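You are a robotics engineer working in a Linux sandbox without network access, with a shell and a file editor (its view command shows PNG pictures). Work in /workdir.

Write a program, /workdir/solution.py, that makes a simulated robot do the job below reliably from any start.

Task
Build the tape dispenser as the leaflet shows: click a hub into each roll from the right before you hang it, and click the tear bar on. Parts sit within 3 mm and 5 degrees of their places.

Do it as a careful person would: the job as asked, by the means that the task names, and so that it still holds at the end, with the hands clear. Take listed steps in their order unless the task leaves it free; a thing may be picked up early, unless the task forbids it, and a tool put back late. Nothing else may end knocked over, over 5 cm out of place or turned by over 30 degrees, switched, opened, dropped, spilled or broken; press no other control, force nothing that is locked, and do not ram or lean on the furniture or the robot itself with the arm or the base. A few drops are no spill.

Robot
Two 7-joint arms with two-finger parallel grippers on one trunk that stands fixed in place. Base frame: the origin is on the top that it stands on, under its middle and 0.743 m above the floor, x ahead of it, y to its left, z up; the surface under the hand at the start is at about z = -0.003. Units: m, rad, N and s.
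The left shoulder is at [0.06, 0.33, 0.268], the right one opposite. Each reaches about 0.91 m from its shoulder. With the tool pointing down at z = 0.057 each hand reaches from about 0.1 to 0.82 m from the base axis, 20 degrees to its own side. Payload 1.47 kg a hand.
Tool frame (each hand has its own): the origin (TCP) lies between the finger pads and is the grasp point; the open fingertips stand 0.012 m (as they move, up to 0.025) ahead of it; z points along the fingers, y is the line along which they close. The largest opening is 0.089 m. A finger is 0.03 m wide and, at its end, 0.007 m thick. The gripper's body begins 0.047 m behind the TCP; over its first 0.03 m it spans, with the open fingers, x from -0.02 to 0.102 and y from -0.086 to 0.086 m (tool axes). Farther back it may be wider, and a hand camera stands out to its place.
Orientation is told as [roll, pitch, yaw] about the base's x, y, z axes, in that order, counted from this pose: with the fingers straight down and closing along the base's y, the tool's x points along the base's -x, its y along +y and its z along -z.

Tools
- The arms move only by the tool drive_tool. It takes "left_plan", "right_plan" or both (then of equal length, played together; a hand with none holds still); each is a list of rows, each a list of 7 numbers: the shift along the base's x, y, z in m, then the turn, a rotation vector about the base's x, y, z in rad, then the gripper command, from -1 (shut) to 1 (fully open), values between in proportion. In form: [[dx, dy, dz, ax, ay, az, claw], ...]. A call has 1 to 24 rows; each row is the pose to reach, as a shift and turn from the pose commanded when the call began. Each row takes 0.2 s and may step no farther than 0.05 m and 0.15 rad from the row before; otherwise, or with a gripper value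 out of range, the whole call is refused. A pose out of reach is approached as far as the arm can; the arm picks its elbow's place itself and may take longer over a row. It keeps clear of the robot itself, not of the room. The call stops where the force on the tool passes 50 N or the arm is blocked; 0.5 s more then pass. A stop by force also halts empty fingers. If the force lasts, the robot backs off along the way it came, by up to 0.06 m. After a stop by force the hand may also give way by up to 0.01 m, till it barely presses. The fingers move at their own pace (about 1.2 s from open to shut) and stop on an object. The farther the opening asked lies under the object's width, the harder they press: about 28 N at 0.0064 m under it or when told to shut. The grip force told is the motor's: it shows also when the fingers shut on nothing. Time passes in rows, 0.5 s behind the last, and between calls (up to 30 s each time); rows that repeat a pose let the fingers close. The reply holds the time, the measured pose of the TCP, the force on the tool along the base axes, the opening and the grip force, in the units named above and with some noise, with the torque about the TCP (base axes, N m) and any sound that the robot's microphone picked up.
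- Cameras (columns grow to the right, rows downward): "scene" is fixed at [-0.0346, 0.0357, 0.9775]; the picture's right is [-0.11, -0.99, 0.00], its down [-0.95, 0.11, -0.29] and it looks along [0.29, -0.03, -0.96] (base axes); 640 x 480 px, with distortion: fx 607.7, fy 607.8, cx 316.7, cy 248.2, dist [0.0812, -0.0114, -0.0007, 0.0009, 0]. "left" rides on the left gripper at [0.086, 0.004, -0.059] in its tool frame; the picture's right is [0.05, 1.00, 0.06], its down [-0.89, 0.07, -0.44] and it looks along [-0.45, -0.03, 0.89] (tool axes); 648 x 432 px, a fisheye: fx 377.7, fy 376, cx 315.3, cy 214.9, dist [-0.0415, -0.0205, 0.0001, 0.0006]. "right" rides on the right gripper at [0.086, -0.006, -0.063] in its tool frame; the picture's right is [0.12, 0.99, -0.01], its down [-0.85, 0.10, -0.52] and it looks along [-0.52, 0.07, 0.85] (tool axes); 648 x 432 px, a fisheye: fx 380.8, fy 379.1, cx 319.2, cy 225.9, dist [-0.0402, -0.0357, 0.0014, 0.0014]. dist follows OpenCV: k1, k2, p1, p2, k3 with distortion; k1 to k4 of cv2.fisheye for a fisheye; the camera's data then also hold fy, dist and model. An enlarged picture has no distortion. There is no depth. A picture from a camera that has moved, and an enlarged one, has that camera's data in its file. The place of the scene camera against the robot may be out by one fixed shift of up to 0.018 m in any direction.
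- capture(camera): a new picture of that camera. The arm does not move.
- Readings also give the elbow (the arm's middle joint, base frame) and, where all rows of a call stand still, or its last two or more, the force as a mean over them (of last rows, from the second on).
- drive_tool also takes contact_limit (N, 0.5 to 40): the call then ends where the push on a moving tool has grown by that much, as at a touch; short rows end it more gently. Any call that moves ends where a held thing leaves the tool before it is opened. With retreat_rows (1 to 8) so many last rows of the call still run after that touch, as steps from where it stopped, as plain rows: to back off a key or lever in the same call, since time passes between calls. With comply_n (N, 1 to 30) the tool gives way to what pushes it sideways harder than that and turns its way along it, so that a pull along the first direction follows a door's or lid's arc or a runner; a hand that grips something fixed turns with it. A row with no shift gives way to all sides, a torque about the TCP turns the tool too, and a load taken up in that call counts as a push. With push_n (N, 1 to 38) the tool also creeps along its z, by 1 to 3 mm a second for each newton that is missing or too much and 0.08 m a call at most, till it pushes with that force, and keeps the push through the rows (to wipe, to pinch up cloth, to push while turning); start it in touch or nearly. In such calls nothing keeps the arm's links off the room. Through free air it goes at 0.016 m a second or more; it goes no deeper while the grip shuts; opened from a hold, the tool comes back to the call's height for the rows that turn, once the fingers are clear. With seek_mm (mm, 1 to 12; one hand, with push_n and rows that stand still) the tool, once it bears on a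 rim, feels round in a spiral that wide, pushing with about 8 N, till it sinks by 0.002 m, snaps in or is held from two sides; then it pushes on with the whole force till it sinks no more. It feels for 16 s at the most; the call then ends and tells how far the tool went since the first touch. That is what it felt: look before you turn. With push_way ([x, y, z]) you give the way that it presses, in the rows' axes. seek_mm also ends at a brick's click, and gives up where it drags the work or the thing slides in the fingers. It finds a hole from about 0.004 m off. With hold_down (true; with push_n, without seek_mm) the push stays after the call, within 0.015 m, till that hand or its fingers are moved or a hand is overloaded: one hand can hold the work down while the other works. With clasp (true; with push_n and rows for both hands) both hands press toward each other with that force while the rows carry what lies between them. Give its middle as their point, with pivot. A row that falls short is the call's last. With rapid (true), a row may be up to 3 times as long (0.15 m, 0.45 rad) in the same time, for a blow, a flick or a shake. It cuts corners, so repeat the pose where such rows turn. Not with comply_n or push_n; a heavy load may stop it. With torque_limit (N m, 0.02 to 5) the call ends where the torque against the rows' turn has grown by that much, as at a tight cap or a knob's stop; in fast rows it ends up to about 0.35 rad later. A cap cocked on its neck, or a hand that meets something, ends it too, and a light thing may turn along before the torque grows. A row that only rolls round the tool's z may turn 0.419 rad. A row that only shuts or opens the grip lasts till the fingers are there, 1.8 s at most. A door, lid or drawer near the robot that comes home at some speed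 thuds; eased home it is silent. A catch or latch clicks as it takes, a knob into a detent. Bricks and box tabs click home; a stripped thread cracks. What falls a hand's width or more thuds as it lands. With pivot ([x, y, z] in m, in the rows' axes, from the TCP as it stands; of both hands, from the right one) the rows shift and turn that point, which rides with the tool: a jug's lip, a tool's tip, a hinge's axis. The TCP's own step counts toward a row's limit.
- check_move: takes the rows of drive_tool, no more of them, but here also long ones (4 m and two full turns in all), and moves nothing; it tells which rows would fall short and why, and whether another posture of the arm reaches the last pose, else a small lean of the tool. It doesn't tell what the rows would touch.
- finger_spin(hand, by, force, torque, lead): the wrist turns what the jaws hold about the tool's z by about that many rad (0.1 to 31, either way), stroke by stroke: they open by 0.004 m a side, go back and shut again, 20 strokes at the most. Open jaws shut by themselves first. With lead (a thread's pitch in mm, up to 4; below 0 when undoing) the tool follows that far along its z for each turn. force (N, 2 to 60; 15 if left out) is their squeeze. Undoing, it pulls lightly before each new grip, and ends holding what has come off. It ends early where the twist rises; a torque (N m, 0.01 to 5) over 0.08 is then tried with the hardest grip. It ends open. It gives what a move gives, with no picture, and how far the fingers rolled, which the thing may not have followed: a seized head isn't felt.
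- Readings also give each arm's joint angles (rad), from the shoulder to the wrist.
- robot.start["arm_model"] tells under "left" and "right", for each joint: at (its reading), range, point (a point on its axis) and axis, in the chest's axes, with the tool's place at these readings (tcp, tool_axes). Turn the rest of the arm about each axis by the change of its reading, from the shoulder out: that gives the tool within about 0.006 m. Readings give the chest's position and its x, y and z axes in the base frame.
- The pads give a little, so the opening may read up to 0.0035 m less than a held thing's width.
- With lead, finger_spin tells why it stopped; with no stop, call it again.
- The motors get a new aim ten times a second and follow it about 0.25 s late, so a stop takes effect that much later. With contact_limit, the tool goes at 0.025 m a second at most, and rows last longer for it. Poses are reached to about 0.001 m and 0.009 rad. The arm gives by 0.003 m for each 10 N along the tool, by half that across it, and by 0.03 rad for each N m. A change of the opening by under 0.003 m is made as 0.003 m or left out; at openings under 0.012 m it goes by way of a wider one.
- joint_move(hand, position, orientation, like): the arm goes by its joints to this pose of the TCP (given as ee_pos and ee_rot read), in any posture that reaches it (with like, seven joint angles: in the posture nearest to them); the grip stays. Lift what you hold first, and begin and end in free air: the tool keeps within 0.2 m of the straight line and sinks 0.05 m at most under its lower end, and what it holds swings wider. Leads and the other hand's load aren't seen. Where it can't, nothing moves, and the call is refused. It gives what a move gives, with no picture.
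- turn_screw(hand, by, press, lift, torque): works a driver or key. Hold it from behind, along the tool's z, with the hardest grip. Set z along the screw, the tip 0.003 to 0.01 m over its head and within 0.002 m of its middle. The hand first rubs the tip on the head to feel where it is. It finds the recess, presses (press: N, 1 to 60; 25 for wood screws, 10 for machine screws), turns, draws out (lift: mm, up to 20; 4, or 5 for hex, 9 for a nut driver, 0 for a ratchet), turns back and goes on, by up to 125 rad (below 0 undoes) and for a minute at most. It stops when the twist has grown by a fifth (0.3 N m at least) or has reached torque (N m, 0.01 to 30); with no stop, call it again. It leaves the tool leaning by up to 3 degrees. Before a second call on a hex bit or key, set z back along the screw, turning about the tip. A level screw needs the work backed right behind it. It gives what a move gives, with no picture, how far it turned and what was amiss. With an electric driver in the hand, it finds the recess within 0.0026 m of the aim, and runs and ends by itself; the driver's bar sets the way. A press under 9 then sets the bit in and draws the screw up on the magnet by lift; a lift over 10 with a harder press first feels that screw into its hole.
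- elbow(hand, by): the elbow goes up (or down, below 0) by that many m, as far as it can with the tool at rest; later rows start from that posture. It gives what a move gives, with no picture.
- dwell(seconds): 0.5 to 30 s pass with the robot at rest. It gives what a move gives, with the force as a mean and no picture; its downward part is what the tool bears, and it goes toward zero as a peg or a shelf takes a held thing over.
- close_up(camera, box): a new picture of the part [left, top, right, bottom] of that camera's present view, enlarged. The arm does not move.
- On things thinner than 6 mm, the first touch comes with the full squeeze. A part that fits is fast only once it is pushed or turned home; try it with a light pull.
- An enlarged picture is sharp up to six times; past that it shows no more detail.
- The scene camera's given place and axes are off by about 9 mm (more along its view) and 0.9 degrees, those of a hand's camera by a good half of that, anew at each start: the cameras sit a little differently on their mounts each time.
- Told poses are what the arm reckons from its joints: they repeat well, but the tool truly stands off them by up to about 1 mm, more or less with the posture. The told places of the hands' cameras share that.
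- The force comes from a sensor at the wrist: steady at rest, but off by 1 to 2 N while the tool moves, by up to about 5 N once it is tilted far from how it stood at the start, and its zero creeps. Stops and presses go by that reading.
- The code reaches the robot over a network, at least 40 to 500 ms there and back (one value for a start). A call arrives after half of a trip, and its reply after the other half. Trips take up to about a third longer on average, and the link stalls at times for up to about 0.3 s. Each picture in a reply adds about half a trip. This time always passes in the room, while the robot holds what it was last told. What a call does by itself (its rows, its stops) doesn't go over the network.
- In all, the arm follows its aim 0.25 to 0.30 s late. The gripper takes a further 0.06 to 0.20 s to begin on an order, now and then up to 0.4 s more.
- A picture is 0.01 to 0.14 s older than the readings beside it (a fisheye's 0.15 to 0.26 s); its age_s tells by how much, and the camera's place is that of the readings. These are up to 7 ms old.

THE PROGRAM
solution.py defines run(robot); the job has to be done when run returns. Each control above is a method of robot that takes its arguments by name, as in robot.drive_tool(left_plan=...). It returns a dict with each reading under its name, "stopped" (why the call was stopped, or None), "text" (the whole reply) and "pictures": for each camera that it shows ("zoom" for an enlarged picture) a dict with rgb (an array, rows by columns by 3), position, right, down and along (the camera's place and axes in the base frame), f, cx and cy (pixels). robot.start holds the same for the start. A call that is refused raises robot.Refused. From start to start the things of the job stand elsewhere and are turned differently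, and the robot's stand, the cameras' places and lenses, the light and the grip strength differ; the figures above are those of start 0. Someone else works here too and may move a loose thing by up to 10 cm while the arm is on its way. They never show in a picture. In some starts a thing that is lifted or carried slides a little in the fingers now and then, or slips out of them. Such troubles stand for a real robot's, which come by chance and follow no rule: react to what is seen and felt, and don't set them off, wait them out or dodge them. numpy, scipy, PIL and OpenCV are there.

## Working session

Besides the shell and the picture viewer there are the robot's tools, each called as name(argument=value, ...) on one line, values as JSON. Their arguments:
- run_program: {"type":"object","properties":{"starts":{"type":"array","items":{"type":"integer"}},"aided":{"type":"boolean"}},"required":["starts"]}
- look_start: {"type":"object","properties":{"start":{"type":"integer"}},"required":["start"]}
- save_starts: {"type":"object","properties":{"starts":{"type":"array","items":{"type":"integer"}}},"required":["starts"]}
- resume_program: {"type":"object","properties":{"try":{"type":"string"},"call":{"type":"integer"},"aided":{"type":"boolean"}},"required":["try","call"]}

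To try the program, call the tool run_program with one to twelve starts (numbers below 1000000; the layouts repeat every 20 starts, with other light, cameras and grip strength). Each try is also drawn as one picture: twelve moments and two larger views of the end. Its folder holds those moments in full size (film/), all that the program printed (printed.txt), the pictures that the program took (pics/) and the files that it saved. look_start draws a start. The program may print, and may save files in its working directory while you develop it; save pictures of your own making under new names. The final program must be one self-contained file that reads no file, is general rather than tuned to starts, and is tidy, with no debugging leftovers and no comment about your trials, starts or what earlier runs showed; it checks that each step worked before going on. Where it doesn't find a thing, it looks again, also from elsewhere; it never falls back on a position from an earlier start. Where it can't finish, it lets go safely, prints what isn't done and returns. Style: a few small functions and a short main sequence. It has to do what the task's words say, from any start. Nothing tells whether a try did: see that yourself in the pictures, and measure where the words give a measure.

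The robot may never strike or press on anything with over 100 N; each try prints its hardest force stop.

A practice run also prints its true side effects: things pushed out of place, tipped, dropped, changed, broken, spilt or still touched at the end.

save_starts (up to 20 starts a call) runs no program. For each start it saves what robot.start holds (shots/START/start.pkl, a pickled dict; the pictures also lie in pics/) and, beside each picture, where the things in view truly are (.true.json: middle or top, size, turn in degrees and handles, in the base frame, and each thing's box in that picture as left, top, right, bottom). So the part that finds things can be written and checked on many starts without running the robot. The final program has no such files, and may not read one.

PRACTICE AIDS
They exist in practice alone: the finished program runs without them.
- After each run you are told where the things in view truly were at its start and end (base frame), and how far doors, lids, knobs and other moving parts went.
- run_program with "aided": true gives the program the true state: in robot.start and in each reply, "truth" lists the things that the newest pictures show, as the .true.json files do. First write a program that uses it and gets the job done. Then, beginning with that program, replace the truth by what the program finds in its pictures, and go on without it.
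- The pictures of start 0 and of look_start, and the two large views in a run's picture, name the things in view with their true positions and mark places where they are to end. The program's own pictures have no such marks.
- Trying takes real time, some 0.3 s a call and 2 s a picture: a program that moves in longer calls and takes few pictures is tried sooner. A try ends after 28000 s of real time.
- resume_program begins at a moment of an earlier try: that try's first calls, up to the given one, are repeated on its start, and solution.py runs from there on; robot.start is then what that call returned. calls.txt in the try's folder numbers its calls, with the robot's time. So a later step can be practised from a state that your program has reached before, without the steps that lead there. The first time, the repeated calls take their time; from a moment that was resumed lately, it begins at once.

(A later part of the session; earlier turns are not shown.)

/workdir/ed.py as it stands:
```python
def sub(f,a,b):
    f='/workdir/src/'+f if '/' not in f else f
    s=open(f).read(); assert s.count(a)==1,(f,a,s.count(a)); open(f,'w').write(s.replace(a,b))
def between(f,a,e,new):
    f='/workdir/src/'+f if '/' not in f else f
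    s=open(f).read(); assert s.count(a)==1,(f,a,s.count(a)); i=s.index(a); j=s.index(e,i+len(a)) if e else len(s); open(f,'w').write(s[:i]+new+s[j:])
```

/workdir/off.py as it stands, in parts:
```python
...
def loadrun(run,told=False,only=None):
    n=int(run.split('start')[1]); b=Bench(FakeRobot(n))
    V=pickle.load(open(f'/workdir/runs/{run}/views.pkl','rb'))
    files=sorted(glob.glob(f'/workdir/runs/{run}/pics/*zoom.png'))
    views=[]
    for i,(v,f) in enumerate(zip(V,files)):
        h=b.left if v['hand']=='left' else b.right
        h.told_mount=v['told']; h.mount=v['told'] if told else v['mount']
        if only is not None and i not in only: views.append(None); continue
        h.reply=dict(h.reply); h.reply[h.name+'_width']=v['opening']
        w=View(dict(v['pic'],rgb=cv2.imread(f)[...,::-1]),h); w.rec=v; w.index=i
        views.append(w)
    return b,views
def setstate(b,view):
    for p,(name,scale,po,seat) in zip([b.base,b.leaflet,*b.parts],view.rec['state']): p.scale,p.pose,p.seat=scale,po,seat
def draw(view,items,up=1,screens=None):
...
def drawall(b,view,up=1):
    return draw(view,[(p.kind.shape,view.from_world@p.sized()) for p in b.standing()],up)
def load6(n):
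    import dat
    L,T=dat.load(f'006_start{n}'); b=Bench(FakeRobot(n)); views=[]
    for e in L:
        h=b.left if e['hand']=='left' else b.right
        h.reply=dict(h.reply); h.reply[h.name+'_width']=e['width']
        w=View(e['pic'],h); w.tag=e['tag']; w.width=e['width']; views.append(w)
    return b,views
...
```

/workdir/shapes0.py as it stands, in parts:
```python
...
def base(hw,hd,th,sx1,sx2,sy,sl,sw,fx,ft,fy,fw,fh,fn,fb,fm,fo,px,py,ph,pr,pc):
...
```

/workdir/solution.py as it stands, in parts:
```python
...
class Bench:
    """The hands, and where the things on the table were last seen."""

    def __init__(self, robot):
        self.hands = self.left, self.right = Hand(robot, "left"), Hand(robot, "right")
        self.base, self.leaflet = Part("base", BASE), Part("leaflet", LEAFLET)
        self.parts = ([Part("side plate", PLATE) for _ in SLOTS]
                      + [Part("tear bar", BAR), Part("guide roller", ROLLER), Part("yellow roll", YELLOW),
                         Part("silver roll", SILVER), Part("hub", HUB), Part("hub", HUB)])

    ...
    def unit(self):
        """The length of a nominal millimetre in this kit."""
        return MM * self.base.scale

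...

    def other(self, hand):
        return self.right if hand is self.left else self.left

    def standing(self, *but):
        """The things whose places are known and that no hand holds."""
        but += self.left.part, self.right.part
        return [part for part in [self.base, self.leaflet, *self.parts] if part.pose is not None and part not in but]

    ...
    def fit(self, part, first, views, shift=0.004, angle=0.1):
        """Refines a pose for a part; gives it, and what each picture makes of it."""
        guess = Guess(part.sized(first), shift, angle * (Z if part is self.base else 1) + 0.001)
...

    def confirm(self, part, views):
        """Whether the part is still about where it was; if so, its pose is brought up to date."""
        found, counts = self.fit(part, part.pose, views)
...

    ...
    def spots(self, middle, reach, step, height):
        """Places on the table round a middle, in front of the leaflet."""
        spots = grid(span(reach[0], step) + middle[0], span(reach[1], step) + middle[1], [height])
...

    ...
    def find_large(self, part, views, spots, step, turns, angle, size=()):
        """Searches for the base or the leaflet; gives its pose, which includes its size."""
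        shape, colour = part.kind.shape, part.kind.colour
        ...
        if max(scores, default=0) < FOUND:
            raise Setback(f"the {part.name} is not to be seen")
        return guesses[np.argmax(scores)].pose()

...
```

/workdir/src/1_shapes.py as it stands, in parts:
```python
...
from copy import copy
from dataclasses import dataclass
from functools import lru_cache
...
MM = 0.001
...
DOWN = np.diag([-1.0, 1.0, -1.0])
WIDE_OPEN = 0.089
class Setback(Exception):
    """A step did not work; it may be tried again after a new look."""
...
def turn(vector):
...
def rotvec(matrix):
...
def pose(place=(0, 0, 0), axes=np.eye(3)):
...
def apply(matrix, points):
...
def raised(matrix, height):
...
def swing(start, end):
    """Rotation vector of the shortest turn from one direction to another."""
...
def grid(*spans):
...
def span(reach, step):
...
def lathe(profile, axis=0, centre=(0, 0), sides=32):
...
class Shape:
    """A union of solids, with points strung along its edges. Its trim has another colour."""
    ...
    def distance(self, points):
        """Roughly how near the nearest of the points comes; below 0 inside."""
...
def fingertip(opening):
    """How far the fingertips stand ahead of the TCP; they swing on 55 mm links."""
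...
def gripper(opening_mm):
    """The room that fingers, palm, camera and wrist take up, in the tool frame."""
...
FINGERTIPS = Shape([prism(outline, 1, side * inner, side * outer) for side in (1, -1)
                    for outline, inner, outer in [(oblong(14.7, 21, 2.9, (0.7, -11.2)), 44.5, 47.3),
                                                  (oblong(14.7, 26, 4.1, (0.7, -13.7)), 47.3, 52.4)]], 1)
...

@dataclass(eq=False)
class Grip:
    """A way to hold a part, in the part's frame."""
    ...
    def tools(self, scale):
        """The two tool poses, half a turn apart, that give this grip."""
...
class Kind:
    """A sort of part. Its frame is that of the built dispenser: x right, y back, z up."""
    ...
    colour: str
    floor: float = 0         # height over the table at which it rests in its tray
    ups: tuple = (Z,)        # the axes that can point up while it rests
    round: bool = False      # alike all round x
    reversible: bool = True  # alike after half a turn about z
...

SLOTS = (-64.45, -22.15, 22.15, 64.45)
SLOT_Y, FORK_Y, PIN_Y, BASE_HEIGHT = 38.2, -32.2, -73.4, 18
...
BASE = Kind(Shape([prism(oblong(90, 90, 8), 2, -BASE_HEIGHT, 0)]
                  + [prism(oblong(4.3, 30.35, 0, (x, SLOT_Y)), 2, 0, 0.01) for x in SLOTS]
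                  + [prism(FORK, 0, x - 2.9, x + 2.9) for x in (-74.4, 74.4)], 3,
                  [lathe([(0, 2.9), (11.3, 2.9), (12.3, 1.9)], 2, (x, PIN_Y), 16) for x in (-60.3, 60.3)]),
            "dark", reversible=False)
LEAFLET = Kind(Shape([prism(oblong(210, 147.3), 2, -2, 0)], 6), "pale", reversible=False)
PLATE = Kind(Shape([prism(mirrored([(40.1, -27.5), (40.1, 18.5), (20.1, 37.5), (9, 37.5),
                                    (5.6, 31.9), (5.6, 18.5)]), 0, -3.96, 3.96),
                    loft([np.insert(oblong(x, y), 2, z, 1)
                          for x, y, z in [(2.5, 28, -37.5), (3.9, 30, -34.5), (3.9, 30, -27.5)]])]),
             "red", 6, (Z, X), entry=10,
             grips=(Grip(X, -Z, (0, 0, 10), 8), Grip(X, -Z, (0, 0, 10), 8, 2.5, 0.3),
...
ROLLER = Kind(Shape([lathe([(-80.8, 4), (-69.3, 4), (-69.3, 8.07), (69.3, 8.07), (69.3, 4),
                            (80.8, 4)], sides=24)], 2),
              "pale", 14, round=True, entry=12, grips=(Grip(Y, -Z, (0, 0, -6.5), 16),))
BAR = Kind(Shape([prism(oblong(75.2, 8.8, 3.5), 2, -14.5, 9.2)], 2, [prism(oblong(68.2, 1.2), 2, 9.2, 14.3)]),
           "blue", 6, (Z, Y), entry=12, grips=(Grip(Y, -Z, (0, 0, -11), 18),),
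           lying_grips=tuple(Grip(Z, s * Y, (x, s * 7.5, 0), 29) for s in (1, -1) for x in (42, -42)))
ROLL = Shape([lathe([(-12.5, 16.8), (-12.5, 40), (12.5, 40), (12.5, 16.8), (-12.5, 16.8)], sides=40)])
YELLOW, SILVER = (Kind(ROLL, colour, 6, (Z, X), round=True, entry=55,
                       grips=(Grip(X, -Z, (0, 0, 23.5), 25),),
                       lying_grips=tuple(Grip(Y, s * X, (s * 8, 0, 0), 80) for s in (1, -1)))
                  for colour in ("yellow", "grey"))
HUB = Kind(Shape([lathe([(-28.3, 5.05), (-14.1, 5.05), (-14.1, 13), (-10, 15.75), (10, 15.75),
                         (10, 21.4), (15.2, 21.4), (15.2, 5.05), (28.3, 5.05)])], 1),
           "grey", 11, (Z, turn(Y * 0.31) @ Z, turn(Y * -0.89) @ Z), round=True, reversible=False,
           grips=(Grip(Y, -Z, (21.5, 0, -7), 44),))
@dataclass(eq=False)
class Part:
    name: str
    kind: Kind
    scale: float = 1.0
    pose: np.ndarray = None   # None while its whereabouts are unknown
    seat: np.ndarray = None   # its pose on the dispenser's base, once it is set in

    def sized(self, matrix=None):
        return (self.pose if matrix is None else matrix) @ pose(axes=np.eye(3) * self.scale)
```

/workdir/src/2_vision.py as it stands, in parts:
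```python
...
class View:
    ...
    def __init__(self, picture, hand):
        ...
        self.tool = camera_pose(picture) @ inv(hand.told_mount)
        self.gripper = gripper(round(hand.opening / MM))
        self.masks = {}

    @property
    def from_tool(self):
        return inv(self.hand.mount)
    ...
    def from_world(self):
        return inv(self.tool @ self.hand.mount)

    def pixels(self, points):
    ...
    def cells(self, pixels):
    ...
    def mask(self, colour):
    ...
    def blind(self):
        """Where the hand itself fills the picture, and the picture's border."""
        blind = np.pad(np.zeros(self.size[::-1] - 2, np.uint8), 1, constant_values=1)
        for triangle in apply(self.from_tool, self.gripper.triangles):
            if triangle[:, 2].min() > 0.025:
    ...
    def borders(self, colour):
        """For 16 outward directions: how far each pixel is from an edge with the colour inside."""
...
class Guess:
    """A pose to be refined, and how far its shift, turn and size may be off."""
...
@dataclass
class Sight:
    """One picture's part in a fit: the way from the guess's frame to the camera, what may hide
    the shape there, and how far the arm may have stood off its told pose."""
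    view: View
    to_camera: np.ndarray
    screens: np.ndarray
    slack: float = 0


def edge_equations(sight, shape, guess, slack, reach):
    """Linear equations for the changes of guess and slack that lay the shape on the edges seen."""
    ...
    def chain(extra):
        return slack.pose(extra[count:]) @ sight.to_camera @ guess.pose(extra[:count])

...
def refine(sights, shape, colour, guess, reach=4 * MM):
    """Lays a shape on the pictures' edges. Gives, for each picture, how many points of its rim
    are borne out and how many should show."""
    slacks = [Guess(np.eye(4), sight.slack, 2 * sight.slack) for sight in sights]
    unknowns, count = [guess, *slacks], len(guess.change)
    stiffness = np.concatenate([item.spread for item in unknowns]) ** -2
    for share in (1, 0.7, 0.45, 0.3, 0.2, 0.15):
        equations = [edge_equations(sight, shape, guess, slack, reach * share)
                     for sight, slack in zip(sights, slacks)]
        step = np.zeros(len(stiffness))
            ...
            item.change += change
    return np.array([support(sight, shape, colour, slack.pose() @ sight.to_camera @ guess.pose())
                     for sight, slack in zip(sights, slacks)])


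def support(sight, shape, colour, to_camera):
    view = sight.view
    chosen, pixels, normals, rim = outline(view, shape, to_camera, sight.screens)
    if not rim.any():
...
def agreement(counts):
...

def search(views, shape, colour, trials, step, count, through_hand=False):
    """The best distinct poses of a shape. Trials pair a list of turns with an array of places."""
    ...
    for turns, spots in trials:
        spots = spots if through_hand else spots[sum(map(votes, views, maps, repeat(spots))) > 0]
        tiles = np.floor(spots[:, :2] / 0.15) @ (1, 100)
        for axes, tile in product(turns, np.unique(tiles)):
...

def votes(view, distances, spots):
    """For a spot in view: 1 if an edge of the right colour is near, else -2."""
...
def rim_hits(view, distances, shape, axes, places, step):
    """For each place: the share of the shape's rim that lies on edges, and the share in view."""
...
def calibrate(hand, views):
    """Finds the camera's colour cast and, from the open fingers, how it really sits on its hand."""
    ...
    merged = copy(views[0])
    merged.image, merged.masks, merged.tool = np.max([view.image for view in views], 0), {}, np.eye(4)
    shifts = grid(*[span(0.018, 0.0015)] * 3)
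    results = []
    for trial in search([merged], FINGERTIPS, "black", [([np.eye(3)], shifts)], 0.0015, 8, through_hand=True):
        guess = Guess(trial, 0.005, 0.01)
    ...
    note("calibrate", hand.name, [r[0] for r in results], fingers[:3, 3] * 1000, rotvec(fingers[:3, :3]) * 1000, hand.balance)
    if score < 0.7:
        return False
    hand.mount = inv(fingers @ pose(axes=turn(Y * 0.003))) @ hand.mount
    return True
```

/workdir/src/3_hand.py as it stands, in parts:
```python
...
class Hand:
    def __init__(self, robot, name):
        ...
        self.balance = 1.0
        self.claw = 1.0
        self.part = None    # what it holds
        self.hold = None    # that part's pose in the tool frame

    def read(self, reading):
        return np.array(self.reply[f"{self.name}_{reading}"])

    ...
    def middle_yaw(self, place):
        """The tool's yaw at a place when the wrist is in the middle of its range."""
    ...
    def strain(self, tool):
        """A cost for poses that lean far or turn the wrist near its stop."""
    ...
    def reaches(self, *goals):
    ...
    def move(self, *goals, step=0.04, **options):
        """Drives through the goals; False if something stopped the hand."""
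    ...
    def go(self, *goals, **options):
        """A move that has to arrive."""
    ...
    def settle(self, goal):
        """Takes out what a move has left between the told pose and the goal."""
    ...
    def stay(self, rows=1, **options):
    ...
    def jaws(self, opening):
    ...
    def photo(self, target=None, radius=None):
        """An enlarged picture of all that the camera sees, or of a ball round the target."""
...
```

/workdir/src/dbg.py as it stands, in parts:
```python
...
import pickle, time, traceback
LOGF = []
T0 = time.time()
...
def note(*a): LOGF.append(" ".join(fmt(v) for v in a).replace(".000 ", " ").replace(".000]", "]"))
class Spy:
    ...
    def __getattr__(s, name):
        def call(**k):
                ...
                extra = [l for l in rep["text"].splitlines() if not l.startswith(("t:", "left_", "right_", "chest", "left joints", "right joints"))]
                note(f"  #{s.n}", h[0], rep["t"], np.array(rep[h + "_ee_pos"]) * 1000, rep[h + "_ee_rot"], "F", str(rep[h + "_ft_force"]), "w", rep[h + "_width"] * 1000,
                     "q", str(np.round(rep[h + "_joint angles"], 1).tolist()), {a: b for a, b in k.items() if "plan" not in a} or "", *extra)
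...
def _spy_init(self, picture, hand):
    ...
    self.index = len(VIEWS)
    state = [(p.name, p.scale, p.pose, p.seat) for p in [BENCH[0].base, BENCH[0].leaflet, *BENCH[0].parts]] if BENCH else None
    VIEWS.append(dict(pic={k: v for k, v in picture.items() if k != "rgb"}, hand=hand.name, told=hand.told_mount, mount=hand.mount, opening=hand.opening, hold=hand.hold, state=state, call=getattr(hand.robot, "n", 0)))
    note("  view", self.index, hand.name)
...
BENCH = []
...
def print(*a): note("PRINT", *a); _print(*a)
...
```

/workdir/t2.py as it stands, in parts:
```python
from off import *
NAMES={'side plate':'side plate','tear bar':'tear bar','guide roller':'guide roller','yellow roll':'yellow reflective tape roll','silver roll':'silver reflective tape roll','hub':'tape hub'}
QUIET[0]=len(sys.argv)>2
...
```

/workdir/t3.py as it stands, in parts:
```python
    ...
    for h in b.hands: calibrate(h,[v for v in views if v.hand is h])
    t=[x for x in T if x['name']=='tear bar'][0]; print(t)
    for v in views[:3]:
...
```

View /workdir/runs/008_start9/film.png

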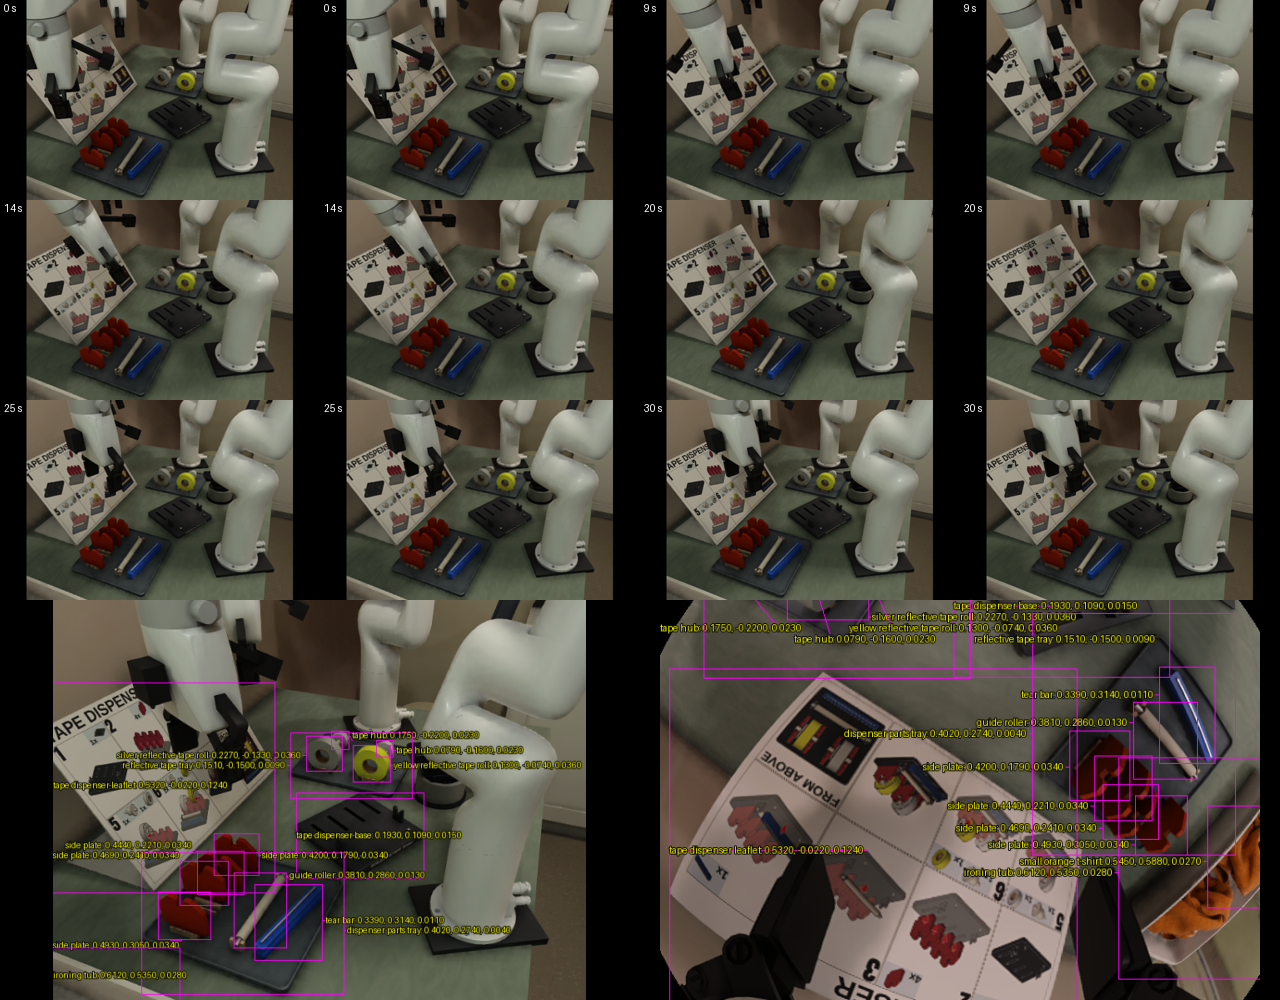

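```bash
cd /workdir && python3 - <<'EOF'
from ed import *
f='2_vision.py'
sub(f,"        self.masks = {}\n\n","        self.masks = {}\n        self.slip = np.eye(4)   # how the arm stood off its told pose, as far as is known\n\n")
sub(f,"        return inv(self.tool @ self.hand.mount)","        return self.slip @ inv(self.tool @ self.hand.mount)")
between(f,"@dataclass\nclass Sight:","def edge_equations",'''class Sight:
    """One picture's part in a fit: the way from the guess's frame to the camera, what may hide
    the shape there, and how far the arm may have stood off its told pose."""

    def __init__(self, view, to_camera, screens, slack=0):
        self.view, self.to_camera, self.screens = view, to_camera, screens
        self.slack = Guess(np.eye(4), slack, 2 * slack)


''')
sub(f,"def edge_equations(sight, shape, guess, slack, reach):","def edge_equations(sight, shape, guess, reach):")
sub(f,"return slack.pose(extra[count:])","return sight.slack.pose(extra[count:])")
sub(f,'''    slacks = [Guess(np.eye(4), sight.slack, 2 * sight.slack) for sight in sights]
    unknowns, count = [guess, *slacks], len(guess.change)''','''    unknowns, count = [guess] + [sight.slack for sight in sights], len(guess.change)''')
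sub(f,'''[edge_equations(sight, shape, guess, slack, reach * share)
                     for sight, slack in zip(sights, slacks)]''','''[edge_equations(sight, shape, guess, reach * share) for sight in sights]''')
sub(f,'''    return np.array([support(sight, shape, colour, slack.pose() @ sight.to_camera @ guess.pose())
                     for sight, slack in zip(sights, slacks)])


def support(sight, shape, colour, to_camera):
    view = sight.view
''','''    return np.array([support(sight, shape, colour, guess.pose()) for sight in sights])


def support(sight, shape, colour, place):
    view, to_camera = sight.view, sight.slack.pose() @ sight.to_camera @ place
''')
sub(f,"        spots = spots if through_hand else spots[sum(map(votes, views, maps, repeat(spots))) > 0]\n","        if np.ptp(spots[:, 0]) > 0.1:\n            spots = spots[sum(map(votes, views, maps, repeat(spots))) > 0]\n")
EOF
cat > src/4_bench.py <<'EOF'
# ---------------------------------------------------------------- knowing where things are

FOUND = 0.58   # share of a part's rim that the pictures must bear out


class Bench:
    """The hands, and where the things on the table were last seen."""

    def __init__(self, robot):
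        self.hands = self.left, self.right = Hand(robot, "left"), Hand(robot, "right")
        self.base, self.leaflet = Part("base", BASE), Part("leaflet", LEAFLET)
        self.parts = ([Part("side plate", PLATE) for _ in SLOTS]
                      + [Part("tear bar", BAR), Part("guide roller", ROLLER), Part("yellow roll", YELLOW),
                         Part("silver roll", SILVER), Part("hub", HUB), Part("hub", HUB)])

    @property
    def unit(self):
        """The length of a nominal millimetre in this kit."""
        return MM * self.base.scale

    @property
    def table(self):
        return self.base.pose[2, 3] - BASE_HEIGHT * self.unit

    @property
    def room(self):
        """A frame under the leaflet's middle: x toward the wall behind it, y to the left."""
        left = self.leaflet.pose[:3, 0] * (-1, -1, 0)
        return pose(self.leaflet.pose[:3, 3] * (1, 1, 0), turn(swing(Y, left)))

    def other(self, hand):
        return self.right if hand is self.left else self.left

    def standing(self, *but):
        """The things whose places are known, but for these and what they carry."""
        return [part for part in [self.base, self.leaflet, *self.parts] if part.pose is not None
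                and part not in but and not (part.kind is HUB and part.carrier in but)]

    def loose(self, kind):
        return [part for part in self.parts if part.kind is kind and part.carrier is None]

    def put(self, part, place):
        part.pose = place
        for rider in self.parts:
            if rider.carrier is part:
                self.put(rider, None if place is None else place @ rider.seat)

    def sights(self, views, part, slack=0.7 * MM):
        """The last picture fixes the frame, so that a fit holds for that arm as it stands now."""
        others = [apply(thing.sized(), thing.kind.shape.triangles)
                  for thing in self.standing() if thing is not part]
        return [Sight(view, view.from_world,
                      np.vstack([apply(view.from_world, triangles) for triangles in [*view.grippers, *others]]),
                      slack * (view is not views[-1])) for view in views]

    def fit(self, part, first, sights, shift=0.004, angle=0.1):
        """Refines a pose for a part; gives it, and what each picture makes of it."""
        if part is self.base:
            shift, angle = (shift, shift, 0.0005), (0.001, 0.001, angle)
        guess = Guess(part.sized(first), shift, angle)
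        counts = refine(sights, part.kind.shape, part.kind.colour, guess)
        return guess.pose() @ pose(axes=np.eye(3) / part.scale), counts

    def confirm(self, part, views):
        """Whether the part is still about where it was; if so, its pose is brought up to date."""
        sights = self.sights(views, part)
        found, counts = self.fit(part, part.pose, sights)
        note("confirm", part.name, [agreement(c) for c in counts], counts[:, 1], (found - part.pose)[:3, 3] * 1000, rotvec(found[:3, :3] @ part.pose[:3, :3].T))
        if agreement(counts) < FOUND or (counts[-1, 1] > 40 and agreement(counts[-1]) < 0.8 * FOUND):
            return False
        for sight in sights:
            sight.view.slip = sight.slack.pose() @ sight.view.slip
        self.put(part, found)
        return True

    def spots(self, middle, reach, step, height):
        """Places on the table round a middle, in front of the leaflet."""
        spots = grid(span(reach[0], step) + middle[0], span(reach[1], step) + middle[1], [height])
        local = apply(inv(self.leaflet.pose), spots)
        return spots[(local[:, 2] > 0) | (abs(local[:, 0]) > 0.21)]

    def vacant(self, place, kind):
        return all(norm(place[:3, 3] - part.pose[:3, 3]) > (0.012 if kind is PLATE else 0.025)
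                   for part in self.standing(self.base))

    def find(self, kind, views, middle, reach, floor=4):
        """Searches for the missing parts of a kind, in their cradles or lying on this floor."""
        missing = [part for part in self.loose(kind) if part.pose is None]
        if not missing:
            return
        poses, scale = [], self.base.scale
        for up, level in [(up, floor) for up in kind.ups] + [(Z, height) for height in kind.cradles]:
            rest = turn(swing(up, Z)) * scale
            height = self.table + level * self.unit - (kind.shape.corners @ rest[2]).min()
            circle = 0.01 if kind.round and up[0] == 1 else pi if kind.reversible and up[2] == 1 else 2 * pi
            turns = [turn(Z * yaw) @ rest for yaw in np.arange(0, circle, 0.0055 / kind.shape.radius)]
            poses += search(views, kind.shape, kind.colour, turns, self.spots(middle, reach, 0.0035, height), 0.0035, 14)
        poses = [trial @ pose(axes=np.eye(3) / scale) for _, trial in sorted(poses, key=lambda item: -item[0])]
        for part in missing:
            poses = [trial for trial in poses if self.vacant(trial, kind)]
            fits = [self.fit(part, trial, self.sights(views, part)) for trial in poses[:8]]
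            fits = [(agreement(counts), found) for found, counts in fits if self.vacant(found, kind)]
            score, found = max(fits, key=lambda fit: fit[0], default=(0, None))
            note("find", part.name, [fit[0] for fit in fits], None if found is None else found[:3, 3])
            if score > FOUND:
                self.put(part, found)

    def find_large(self, part, views, turns, spots, step, angle, size=()):
        """Searches for the base or the leaflet; gives its pose, which includes its size."""
        shape, colour = part.kind.shape, part.kind.colour
        guesses = [Guess(trial, 0.006, angle, size) for _, trial in search(views, shape, colour, turns, spots, step, 6)]
        scores = [agreement(refine(self.sights(views, part), shape, colour, guess, 2 * step)) for guess in guesses]
        note("find", part.name, scores)
        if max(scores, default=0) < FOUND:
            raise Setback(f"the {part.name} is not to be seen")
        return guesses[np.argmax(scores)].pose()

    def find_leaflet(self, views):
        turns = [turn(Z * (yaw - pi / 2)) @ turn(X * pi / 3) for yaw in span(0.8, 0.04)]
        spots = grid(span(0.17, 0.008) + 0.57, span(0.35, 0.008), [0.127])
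        self.leaflet.pose = self.find_large(self.leaflet, views, turns, spots, 0.008, (0.005, 0.005, 0.03))

    def find_base(self, views):
        turns = [turn(Z * yaw) * scale for yaw in np.arange(0, 2 * pi, 0.07) for scale in (0.96, 1.04)]
        spots = self.spots((0.3, 0), (0.2, 0.28), 0.006, 0.015)
        self.resize(self.find_large(self.base, views, turns, spots, 0.006, (0.001, 0.001, 0.05), 0.03))

    def measure_base(self, views):
        guess = Guess(self.base.sized(), 0.005, (0.001, 0.001, 0.05), 0.02)
        counts = refine(self.sights(views, self.base), BASE.shape, BASE.colour, guess, 6 * MM)
        note("measure", [agreement(c) for c in counts], guess.change)
        if agreement(counts) < FOUND:
            raise Setback("the base is not where it was")
        self.resize(guess.pose())

    def resize(self, sized_base):
        scale = norm(sized_base[:3, 0])
        for part in [self.base, *self.parts]:
            part.scale = scale
        self.put(self.base, sized_base @ pose(axes=np.eye(3) / scale))

    def read_leaflet(self, views):
        """The rolls' kinds from left to right, as the leaflet's view from above shows them."""
        patch = grid(span(0.012, 0.002), span(0.016, 0.002) - 0.065, [0])
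        left, right = (max(view.mask("yellow")[view.cells(view.pixels(
            apply(view.from_world @ self.leaflet.pose, patch + X * x)))].mean() for view in views)
            for x in (0.128, 0.172))
        note("leaflet", left, right)
        if abs(left - right) < 0.15:
            raise Setback("the leaflet cannot be read")
        return (YELLOW, SILVER) if left > right else (SILVER, YELLOW)


EOF
python3 - <<'EOF'
from ed import *
f='2_vision.py'
sub(f,"        self.gripper = gripper(round(hand.opening / MM))\n","        self.grippers = [apply(each.pose, gripper(round(each.opening / MM)).triangles) for each in (hand, hand.mate)]\n")
sub(f,"for triangle in apply(self.from_tool, self.gripper.triangles):","for triangle in apply(self.from_world, np.vstack(self.grippers)):")
between(f,"def search(","def votes(",'''def search(views, shape, colour, turns, spots, step, count):
    """The best distinct poses of a shape, with their scores, among all turns at all spots."""
    maps = [np.where(view.blind(), np.float32(-1), view.borders(colour)) for view in views]
    if np.ptp(spots[:, 0]) > 0.1:
        spots = spots[sum(map(votes, views, maps, repeat(spots))) > 0]
    tiles = np.floor(spots[:, :2] / 0.15) @ (1, 100)
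    found, best = [], []
    for axes, tile in product(turns, np.unique(tiles)):
        places = spots[tiles == tile]
        tally = np.zeros((2, len(places)))
        for view, distances in zip(views, maps):
            if len(places):
                tally += rim_hits(view, distances, shape, axes, places, step)
                alive = tally[0] > 0.3 * tally[1] - 0.12
                places, tally = places[alive], tally[:, alive]
        scores = tally[0] / (tally[1] + 0.5)
        found += [(scores[k], places[k], axes) for k in np.argsort(-scores)[:30]]
    for score, place, axes in sorted(found, key=lambda item: -item[0]):
        if len(best) < count and not any(norm(place - other[:3, 3]) < 3 * step
                                         and norm(axes - other[:3, :3]) < 0.7 for _, other in best):
            best.append((score, pose(place, axes)))
    return best


''')
sub(f,"    merged.image, merged.masks, merged.tool = np.max([view.image for view in views], 0), {}, np.eye(4)\n","    merged.image = np.max([view.image for view in views], 0)\n    merged.tool, merged.masks, merged.grippers = np.eye(4), {}, [np.zeros((0, 3, 3))]\n")
sub(f,'''for trial in search([merged], FINGERTIPS, "black", [([np.eye(3)], shifts)], 0.0015, 8, through_hand=True):''','''for _, trial in search([merged], FINGERTIPS, "black", [np.eye(3)], shifts, 0.0015, 4):''')
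sub('3_hand.py',"        self.claw = 1.0\n","        self.claw = 1.0\n        self.mate = None    # the other hand\n")
f='4_bench.py'
sub(f,'''Hand(robot, "right")\n''','''Hand(robot, "right")\n        self.left.mate, self.right.mate = self.right, self.left\n''')
between(f,"    def other(self","    def standing","")
f='1_shapes.py'
sub(f,"    floor: float = 0         # height over the table at which it rests in its tray\n    ups: tuple = (Z,)        # the axes that can point up while it rests\n","    ups: tuple = (Z,)        # the axes that can point up while it lies about\n    cradles: tuple = ()      # heights over the table at which its tray holds it level\n")
sub(f,'"red", 6, (Z, X)','"red", (Z, X)')
sub(f,'"pale", 14, round','"pale", cradles=(14,), round')
sub(f,'"blue", 6, (Z, Y)','"blue", (Z, Y)')
sub(f,'colour, 6, (Z, X)','colour, (Z, X)')
sub(f,'"grey", 11, (Z, turn(Y * 0.31) @ Z, turn(Y * -0.89) @ Z), round','"grey", (turn(Y * 0.31) @ Z, turn(Y * -0.89) @ Z), (11,), round')
sub(f,"    seat: np.ndarray = None   # its pose on the dispenser's base, once it is set in\n",'''    carrier: "Part" = None    # the part that it has been set into
    seat: np.ndarray = None   # its pose on that part
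''')
sub('dbg.py',"state=state,","state=state, grippers=self.grippers, carriers=[None if p.carrier is None else p.carrier.name for p in BENCH[0].parts],")
sub('/workdir/off.py',"w.rec=v;","w.grippers=v.get('grippers') or [apply(w.tool,gripper(round(v['opening']/MM)).triangles)]; w.rec=v;")
sub('/workdir/off.py',"w.tag=e['tag'];","w.grippers=[apply(w.tool,gripper(round(e['width']/MM)).triangles)]; w.tag=e['tag'];")
EOF
python3 - <<'EOF'
from off import *
# rest angles of the hub (2-D hull in x, r)
from scipy.spatial import ConvexHull
c=HUB.shape.corners/MM
for up in HUB.ups:
    h=c@up; print(up, c[np.argsort(h)[:6]].round(1).tolist(), np.sort(h)[:6])
EOF
```

```text
[0.305 0.    0.952] [[-10.0, -0.0, -15.8], [-10.0, -3.1, -15.4], [-10.0, 3.1, -15.4], [10.0, -0.0, -21.4], [10.0, 4.2, -21.0], [10.0, -4.2, -21.0]] [-18.05  -17.762 -17.762 -17.329 -16.938 -16.938]
[-0.777  0.     0.629] [[15.2, -0.0, -21.4], [28.3, -0.0, -5.0], [28.3, -1.0, -5.0], [28.3, 1.0, -5.0], [15.2, 4.2, -21.0], [15.2, -4.2, -21.0]] [-25.281 -25.17  -25.109 -25.109 -25.022 -25.022]
```

```bash
cd /workdir && python3 - <<'EOF'
from ed import *
f='1_shapes.py'
sub(f,"turn(Y * 0.31)","turn(Y * 0.275)")
between(f,"@dataclass(eq=False)\nclass Part:",None,'''class Part:
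    def __init__(self, name, kind):
        self.name, self.kind, self.scale = name, kind, 1.0
        self.carrier = None   # the hand that holds it, or the base once it is set in
        self.local = None     # its pose on its carrier or else in the room; None while unknown

    @property
    def pose(self):
        return self.local if self.carrier is None else self.carrier.pose @ self.local

    def put(self, place, carrier=None):
        self.carrier, self.local = carrier, place if carrier is None else inv(carrier.pose) @ place

    def sized(self, place=None):
        return (self.pose if place is None else place) @ pose(axes=np.eye(3) * self.scale)

    def alikes(self, place=None):
        """The poses in which the part looks just the same."""
        place = self.pose if place is None else place
        level = np.arctan2(-place[2, 1], place[2, 2])
        rolls = level + np.arange(18) * pi / 9 if self.kind.round else [0]
        return [place @ pose(axes=turn(X * roll) @ turn(Z * flip))
                for roll in rolls for flip in (0, pi)[:1 + self.kind.reversible]]


''')
between(f,"ROLL = Shape(","class Part:",'''ROLL_SOLID = lathe([(-12.5, 16.8), (-12.5, 40), (12.5, 40), (12.5, 16.8), (-12.5, 16.8)], sides=40)
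HUB_PROFILE = np.array([(-28.3, 5.05), (-14.1, 5.05), (-14.1, 13), (-10, 15.75), (10, 15.75),
                        (10, 21.4), (15.2, 21.4), (15.2, 5.05), (28.3, 5.05)])
HUB_HOME = 2.5   # from a roll's middle to its hub's
HUB = Kind(Shape([lathe(HUB_PROFILE)], 1), "grey", (turn(Y * 0.275) @ Z, turn(Y * -0.89) @ Z), (11,),
           round=True, reversible=False, grips=(Grip(Y, -Z, (21.5, 0, -7), 44),))
YELLOW, SILVER = (Kind(Shape([ROLL_SOLID]), colour, (Z, X), round=True, entry=55,
                       grips=(Grip(X, -Z, (0, 0, 23.5), 25),),
                       lying_grips=(Grip(Y, X, (8, 0, 0), 80),)) for colour in ("yellow", "grey"))
WITH_HUB = {kind: replace(kind, shape=Shape([ROLL_SOLID], 1.5, [lathe(HUB_PROFILE + (HUB_HOME, 0))]),
                          ups=(Z, turn(Y * 1.21) @ Z, turn(Y * -1.09) @ Z), reversible=False)
            for kind in (YELLOW, SILVER)}


''')
sub(f,"import dataclass","import dataclass, replace")
f='3_hand.py'
between(f,"        self.part = None","\n    def read(","")
f='4_bench.py'
between(f,"    def standing(","    def loose(",'''    def known(self, *but):
        return [part for part in [self.base, self.leaflet, *self.parts] if part.local is not None and part not in but]

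''')
between(f,"    def put(","    def sights(","")
sub(f,'''thing.kind.shape.triangles)
                  for thing in self.standing() if thing is not part]''','''thing.kind.shape.triangles) for thing in self.known(part)]''')
sub(f,"self.standing(self.base)","self.known(self.base)")
sub(f,"        self.put(part, found)\n        return True","        part.put(found, part.carrier)\n        return True")
sub(f,"self.put(part, found)","part.put(found)")
sub(f,"self.leaflet.pose = self.find_large(self.leaflet, views, turns, spots, 0.008, (0.005, 0.005, 0.03))","self.leaflet.put(self.find_large(self.leaflet, views, turns, spots, 0.008, (0.005, 0.005, 0.03)))")
sub(f,"self.put(self.base, sized_base","self.base.put(sized_base")
between('2_vision.py',"    if score < 0.7:",None,'''    if score < 0.7:
        raise Setback(f"the {hand.name} camera does not show its fingers")
    hand.mount = inv(fingers @ pose(axes=turn(Y * 0.003))) @ hand.mount


''')
sub('/workdir/off.py',"b.standing()","b.known()")
sub('/workdir/off.py',"for p,(name,scale,po,seat) in zip([b.base,b.leaflet,*b.parts],view.rec['state']): p.scale,p.pose,p.seat=scale,po,seat",
"""K=[BASE,LEAFLET,PLATE,ROLLER,BAR,HUB,YELLOW,SILVER,*WITH_HUB.values()]; P=[]
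    for name,k,scale,po,carrier in view.rec['state']: p=Part(name,K[k]); p.scale=scale; p.put(po); p.held=carrier; P.append(p)
    b.base,b.leaflet,*b.parts=P""")
sub('dbg.py',"(p.name, p.scale, p.pose, p.seat) for","(p.name, [BASE,LEAFLET,PLATE,ROLLER,BAR,HUB,YELLOW,SILVER,*WITH_HUB.values()].index(p.kind), p.scale, p.pose, p.carrier and p.carrier.name) for")
sub('dbg.py'," carriers=[None if p.carrier is None else p.carrier.name for p in BENCH[0].parts],","")
sub('dbg.py'," hold=hand.hold,","")
sub('dbg.py',"note(f\"  #{s.n}\"","new = set(rep) - KEYS; KEYS.update(new)\n                if new: note('KEYS', str({k: rep[k] for k in new if k not in ('text', 'pictures')})[:600])\n                note(f\"  #{s.n}\"")
sub('dbg.py',"LOGF = []","LOGF = []; KEYS = set()")
EOF
cat > src/5_handling.py <<'EOF'
# ---------------------------------------------------------------- handling

class Worker(Bench):
    """Looks for parts, takes them up and carries them."""

    def clearance(self, tool, opening, *but):
        """How near a gripper at this pose comes to the table, the things on it and the wall."""
        points = apply(tool, gripper(round(opening / MM)).points)
        gaps = [thing.kind.shape.distance(apply(inv(thing.sized()), points)) - 0.012 * (thing is self.leaflet)
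                for thing in self.known(*but)]
        return min(*gaps, points[:, 2].min() - self.table + 0.004, 0.08 - apply(inv(self.room), points)[:, 0].max())

    def cost(self, hand, tool, opening, *but):
        if tool[2, 2] > -0.6:
            return np.inf
        clearance = self.clearance(tool, opening, *but) / MM
        return hand.strain(tool) + 0.1 * max(0, 4 - clearance) + 2 * max(0, 0.5 - clearance)

    def way(self, hand, goal):
        """Up, across above everything on the table, and down."""
        height = self.table + 0.15 + max([0] + [hand.pose[2, 3] - part.pose[2, 3] + 0.015
                                                for part in self.parts if part.carrier is hand])
        return [raised(end, max(0, height - end[2, 3])) for end in (hand.pose, goal)] + [goal]

    def lookout(self, hand, x, y, lean):
        """A pose high over the table, drawn back from the wall if need be."""
        place = np.array([x, y, 0.3])
        yaw = hand.side * max(0, hand.side * hand.middle_yaw(place) - 2.6)
        tool = pose(place, turn(lean) @ turn(Z * yaw) @ DOWN)
        if self.leaflet.pose is not None:
            wrist = apply(inv(self.room) @ tool, -0.3 * Z)
            tool[:3, 3] -= self.room[:3, 0] * max(0, wrist[0] - 0.03)
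        return tool

    def park(self, hand, work=None):
        """Puts a hand out of the other's way, with the base in its view."""
        middle = self.base.pose[1, 3]
        out = max(hand.side * middle + 0.33, hand.side * (middle if work is None else work[1]) + 0.25)
        goal = self.lookout(hand, 0.37, hand.side * out, X * hand.side * -0.3)
        if norm(goal - hand.pose) > 0.03:
            hand.go(*self.way(hand, goal))

    def travel(self, hand, goal):
        self.park(hand.mate, goal[:3, 3])
        hand.go(*self.way(hand, goal))

    def choose(self, options):
        """Of options (cost, hand, poses, ...), the cheapest whose poses that hand can reach."""
        for cost, hand, poses, *rest in sorted(options, key=lambda option: option[0])[:40]:
            if cost < 8:
                self.park(hand.mate, poses[0][:3, 3])
                if all(hand.reaches(*self.way(hand, goal)) for goal in poses):
                    note("chose", hand.name, cost)
                    return hand, poses, *rest
        raise Setback("no hand gets there")

    def survey(self):
        """Calibrates the cameras and finds the leaflet, the base and the parts; gives the pictures."""
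        views, middle = [], 0
        for hand in sorted(self.hands, key=lambda hand: hand.side * hand.pose[1, 3]):
            for x, y, pitch in ((0.36, 0.04, 0.05), (0.31, 0.12, 0.4), (0.39, 0.27, 0.4)):
                hand.go(raised(hand.pose, max(0, 0.3 - hand.pose[2, 3])),
                        self.lookout(hand, x, middle + hand.side * y, Y * pitch))
                views.append(hand.photo())
                if len(views) % 3 == 2:
                    calibrate(hand, views[-2:])
                    self.find_leaflet(views)
            if len(views) == 3:
                self.find_base(views)
                middle = self.base.pose[1, 3]
            self.park(hand)
        self.measure_base(views + [hand.photo(self.base.pose[:3, 3], 0.14) for hand in self.hands])
        for kind in dict.fromkeys(part.kind for part in self.parts):
            self.find(kind, views, (0.31, 0), (0.29, 0.56))
        return views

    def look(self, hand, part):
        return hand.photo(part.pose[:3, 3], part.kind.shape.radius + 0.02)

    def sight(self, part, views):
        if not self.confirm(part, views):
            part.put(None)
            raise Setback(f"the {part.name} is not where it was")

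    def reach_for(self, hand, part, hold, opening):
        """Brings the open fingers round a part, which is looked at twice on the way."""
        def tool(back):
            return part.pose @ inv(hold) @ pose(-back * Z)

        depth = fingertip(opening) - apply(part.sized(hold), part.kind.shape.corners)[:, 2].min()
        above = self.way(hand, tool(depth + 0.012))[1]
        aside = max((above @ pose(Y * shift) for shift in (0.06, -0.06)),
                    key=lambda place: -abs(norm(place[:2, 3] - hand.shoulder[:2]) - 0.4))
        hand.claw = 1.0
        self.travel(hand, aside)
        views = [self.look(hand, part)]
        self.sight(part, views)
        hand.claw = 2 * min(opening + 0.03, WIDE_OPEN) / WIDE_OPEN - 1
        hand.go(above, tool(depth + 0.012))
        self.sight(part, views + [self.look(hand, part)])
        hand.jaws(opening)
        hand.settle(tool(depth + 0.004))
        hand.move(tool(0), step=0.004, contact_limit=6)
        if norm(hand.pose[:3, 3] - tool(0)[:3, 3]) > 0.004:
            raise Setback(f"something is in the way of the {part.name}")

    def pick(self, parts, goals=lambda part: ()):
        """Takes up the handiest of the parts, in a grip that suits one of its goals; gives it."""
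        options = []
        for part, hand in product(parts, self.hands):
            for grip in part.kind.grips:
                opening = grip.width * self.unit + 2 * grip.gap * MM
                for local in grip.tools(part.scale):
                    ends = sorted(((self.cost(hand, goal @ local, opening, part), [goal @ local]) for goal in goals(part)),
                                  key=lambda end: end[0])[:4] or [(0, [])]
                    for alike in part.alikes():
                        cost = self.cost(hand, alike @ local, opening, part)
                        cost += 0.8 * (hand.side * (part.pose - self.base.pose)[1, 3] < 0)
                        options += [(cost + grip.cost + more, hand, [alike @ local, *end], part, grip, opening) for more, end in ends]
        hand, (tool, *_), part, grip, opening = self.choose(options)
        self.reach_for(hand, part, inv(tool) @ part.pose, opening)
        self.grasp(hand, part, grip.width)
        hand.go(raised(hand.pose, 0.02), step=0.01)
        return part

    def grasp(self, hand, part, width):
        hand.jaws(0)
        if abs(hand.opening - width * self.unit) > 0.004:
            raise Setback(f"the {part.name} is not between the fingers")
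        hold = inv(hand.pose) @ part.pose
        across = hold[:3, 0] * (1, 0, 1) if abs(hold[1, 0]) < 0.7 else Y * np.sign(hold[1, 0])
        part.put(hand.pose @ pose(hold[:3, 3] * (1, 0, 1), turn(swing(hold[:3, 0], across)) @ hold[:3, :3]), hand)

    def check_hold(self, part, views):
        """Sees how a part sits in the fingers now, for it may have slid or dropped out."""
        hand = part.carrier
        sights = self.sights(views, part, 0.2 * MM)
        for sight in sights:
            sight.to_camera = sight.to_camera @ hand.pose
        shifts = grid(span(0.02, 0.002), [0], span(0.02, 0.002) + 0.006)
        turns = [(hand.pose @ pose(axes=turn(Y * angle)) @ part.sized(part.local))[:3, :3] for angle in span(0.5, 0.04)]
        slid = search(views, part.kind.shape, part.kind.colour, turns, apply(hand.pose, part.local[:3, 3] + shifts), 0.002, 2)
        trials = [part.local] + [inv(hand.pose) @ trial @ pose(axes=np.eye(3) / part.scale) for _, trial in slid]
        fits = [self.fit(part, trial, sights, (0.003, 0.0005, 0.003), (0.02, 0.1, 0.02)) for trial in trials]
        scores = [agreement(counts) for _, counts in fits]
        best = np.argmax(scores) if max(scores) > scores[0] + 0.05 else 0
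        found, counts = fits[best]
        note("hold", part.name, scores, [agreement(c) for c in counts], counts[:, 1], (found - part.local)[:3, 3] * 1000, rotvec(found[:3, :3] @ part.local[:3, :3].T))
        if hand.opening < 0.004 or scores[best] < 0.7 * FOUND:
            raise Setback(f"the {part.name} is not in the hand as it should be")
        part.local = found

    def both_views(self, hand, place, radius):
        return [each.photo(place, radius) for each in (hand.mate, hand)]

    def track_base(self, views):
        if not self.confirm(self.base, views):
            raise Setback("the base is not where it was")


EOF
cat > src/6_job.py <<'EOF'
# ---------------------------------------------------------------- building

class Builder(Worker):
    def seat(self, place):
        return self.base.pose @ pose(np.array(place) * self.unit)

    def set_in(self, kind, place):
        """Takes a part of this kind to its place on the base."""
        part = self.pick(self.loose(kind), lambda part: part.alikes(self.seat(place)))
        hand, opening = part.carrier, part.carrier.opening + 0.01
        _, _, seat = self.choose([(self.cost(hand, seat @ inv(part.local), opening, part), hand,
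                                   [seat @ inv(part.local)], inv(self.base.pose) @ seat)
                                  for seat in part.alikes(self.seat(place))])

        def tool(height):
            return raised(self.base.pose @ seat @ inv(part.local), height)

        hover = kind.entry * self.unit + 0.006
        self.travel(hand, self.way(hand, tool(hover))[1])
        for _ in range(2):
            views = self.both_views(hand, self.base.pose[:3, 3] + Z * 0.03, 0.16)
            self.track_base(views)
            self.check_hold(part, views)
            hand.move(tool(hover), step=0.005, contact_limit=6)
        hand.settle(tool(hover - 0.003))
        hand.move(tool(0.011), step=0.004, contact_limit=5)
        hand.move(tool(-0.003), step=0.0012, contact_limit=5)
        note("SHORT", part.name, (hand.pose - tool(0))[:3, 3] * 1000)
        if kind is BAR:
            hand.stay(8, push_n=30)
            note("SHORT", part.name, (hand.pose - tool(0))[:3, 3] * 1000)
        hand.jaws(opening)
        part.put(self.seat(place), self.base)
        hand.go(raised(hand.pose, 0.06), step=0.02)
        hand.jaws(WIDE_OPEN)
        views = self.both_views(hand, self.base.pose[:3, 3] + Z * 0.02, 0.14)
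        self.track_base(views)
        self.confirm(part, views)


EOF
cat > src/t_run.py <<'EOF'
def run(robot):
    b = Builder(robot)
    order = b.read_leaflet(b.survey())
    for x in SLOTS: b.set_in(PLATE, (x, SLOT_Y, 27.5))
    b.set_in(ROLLER, (0, FORK_Y, 22.2))
    b.set_in(BAR, (0, PIN_Y, 14.5))
EOF
sed -i 's/\[1-4\]/[1-9]/' build.sh && ./build.sh src/t_run.py && python3 -c "import solution" && python3 -m pyflakes solution.py 2>&1 | head
```

```text
python3.13: No module named pyflakes
```

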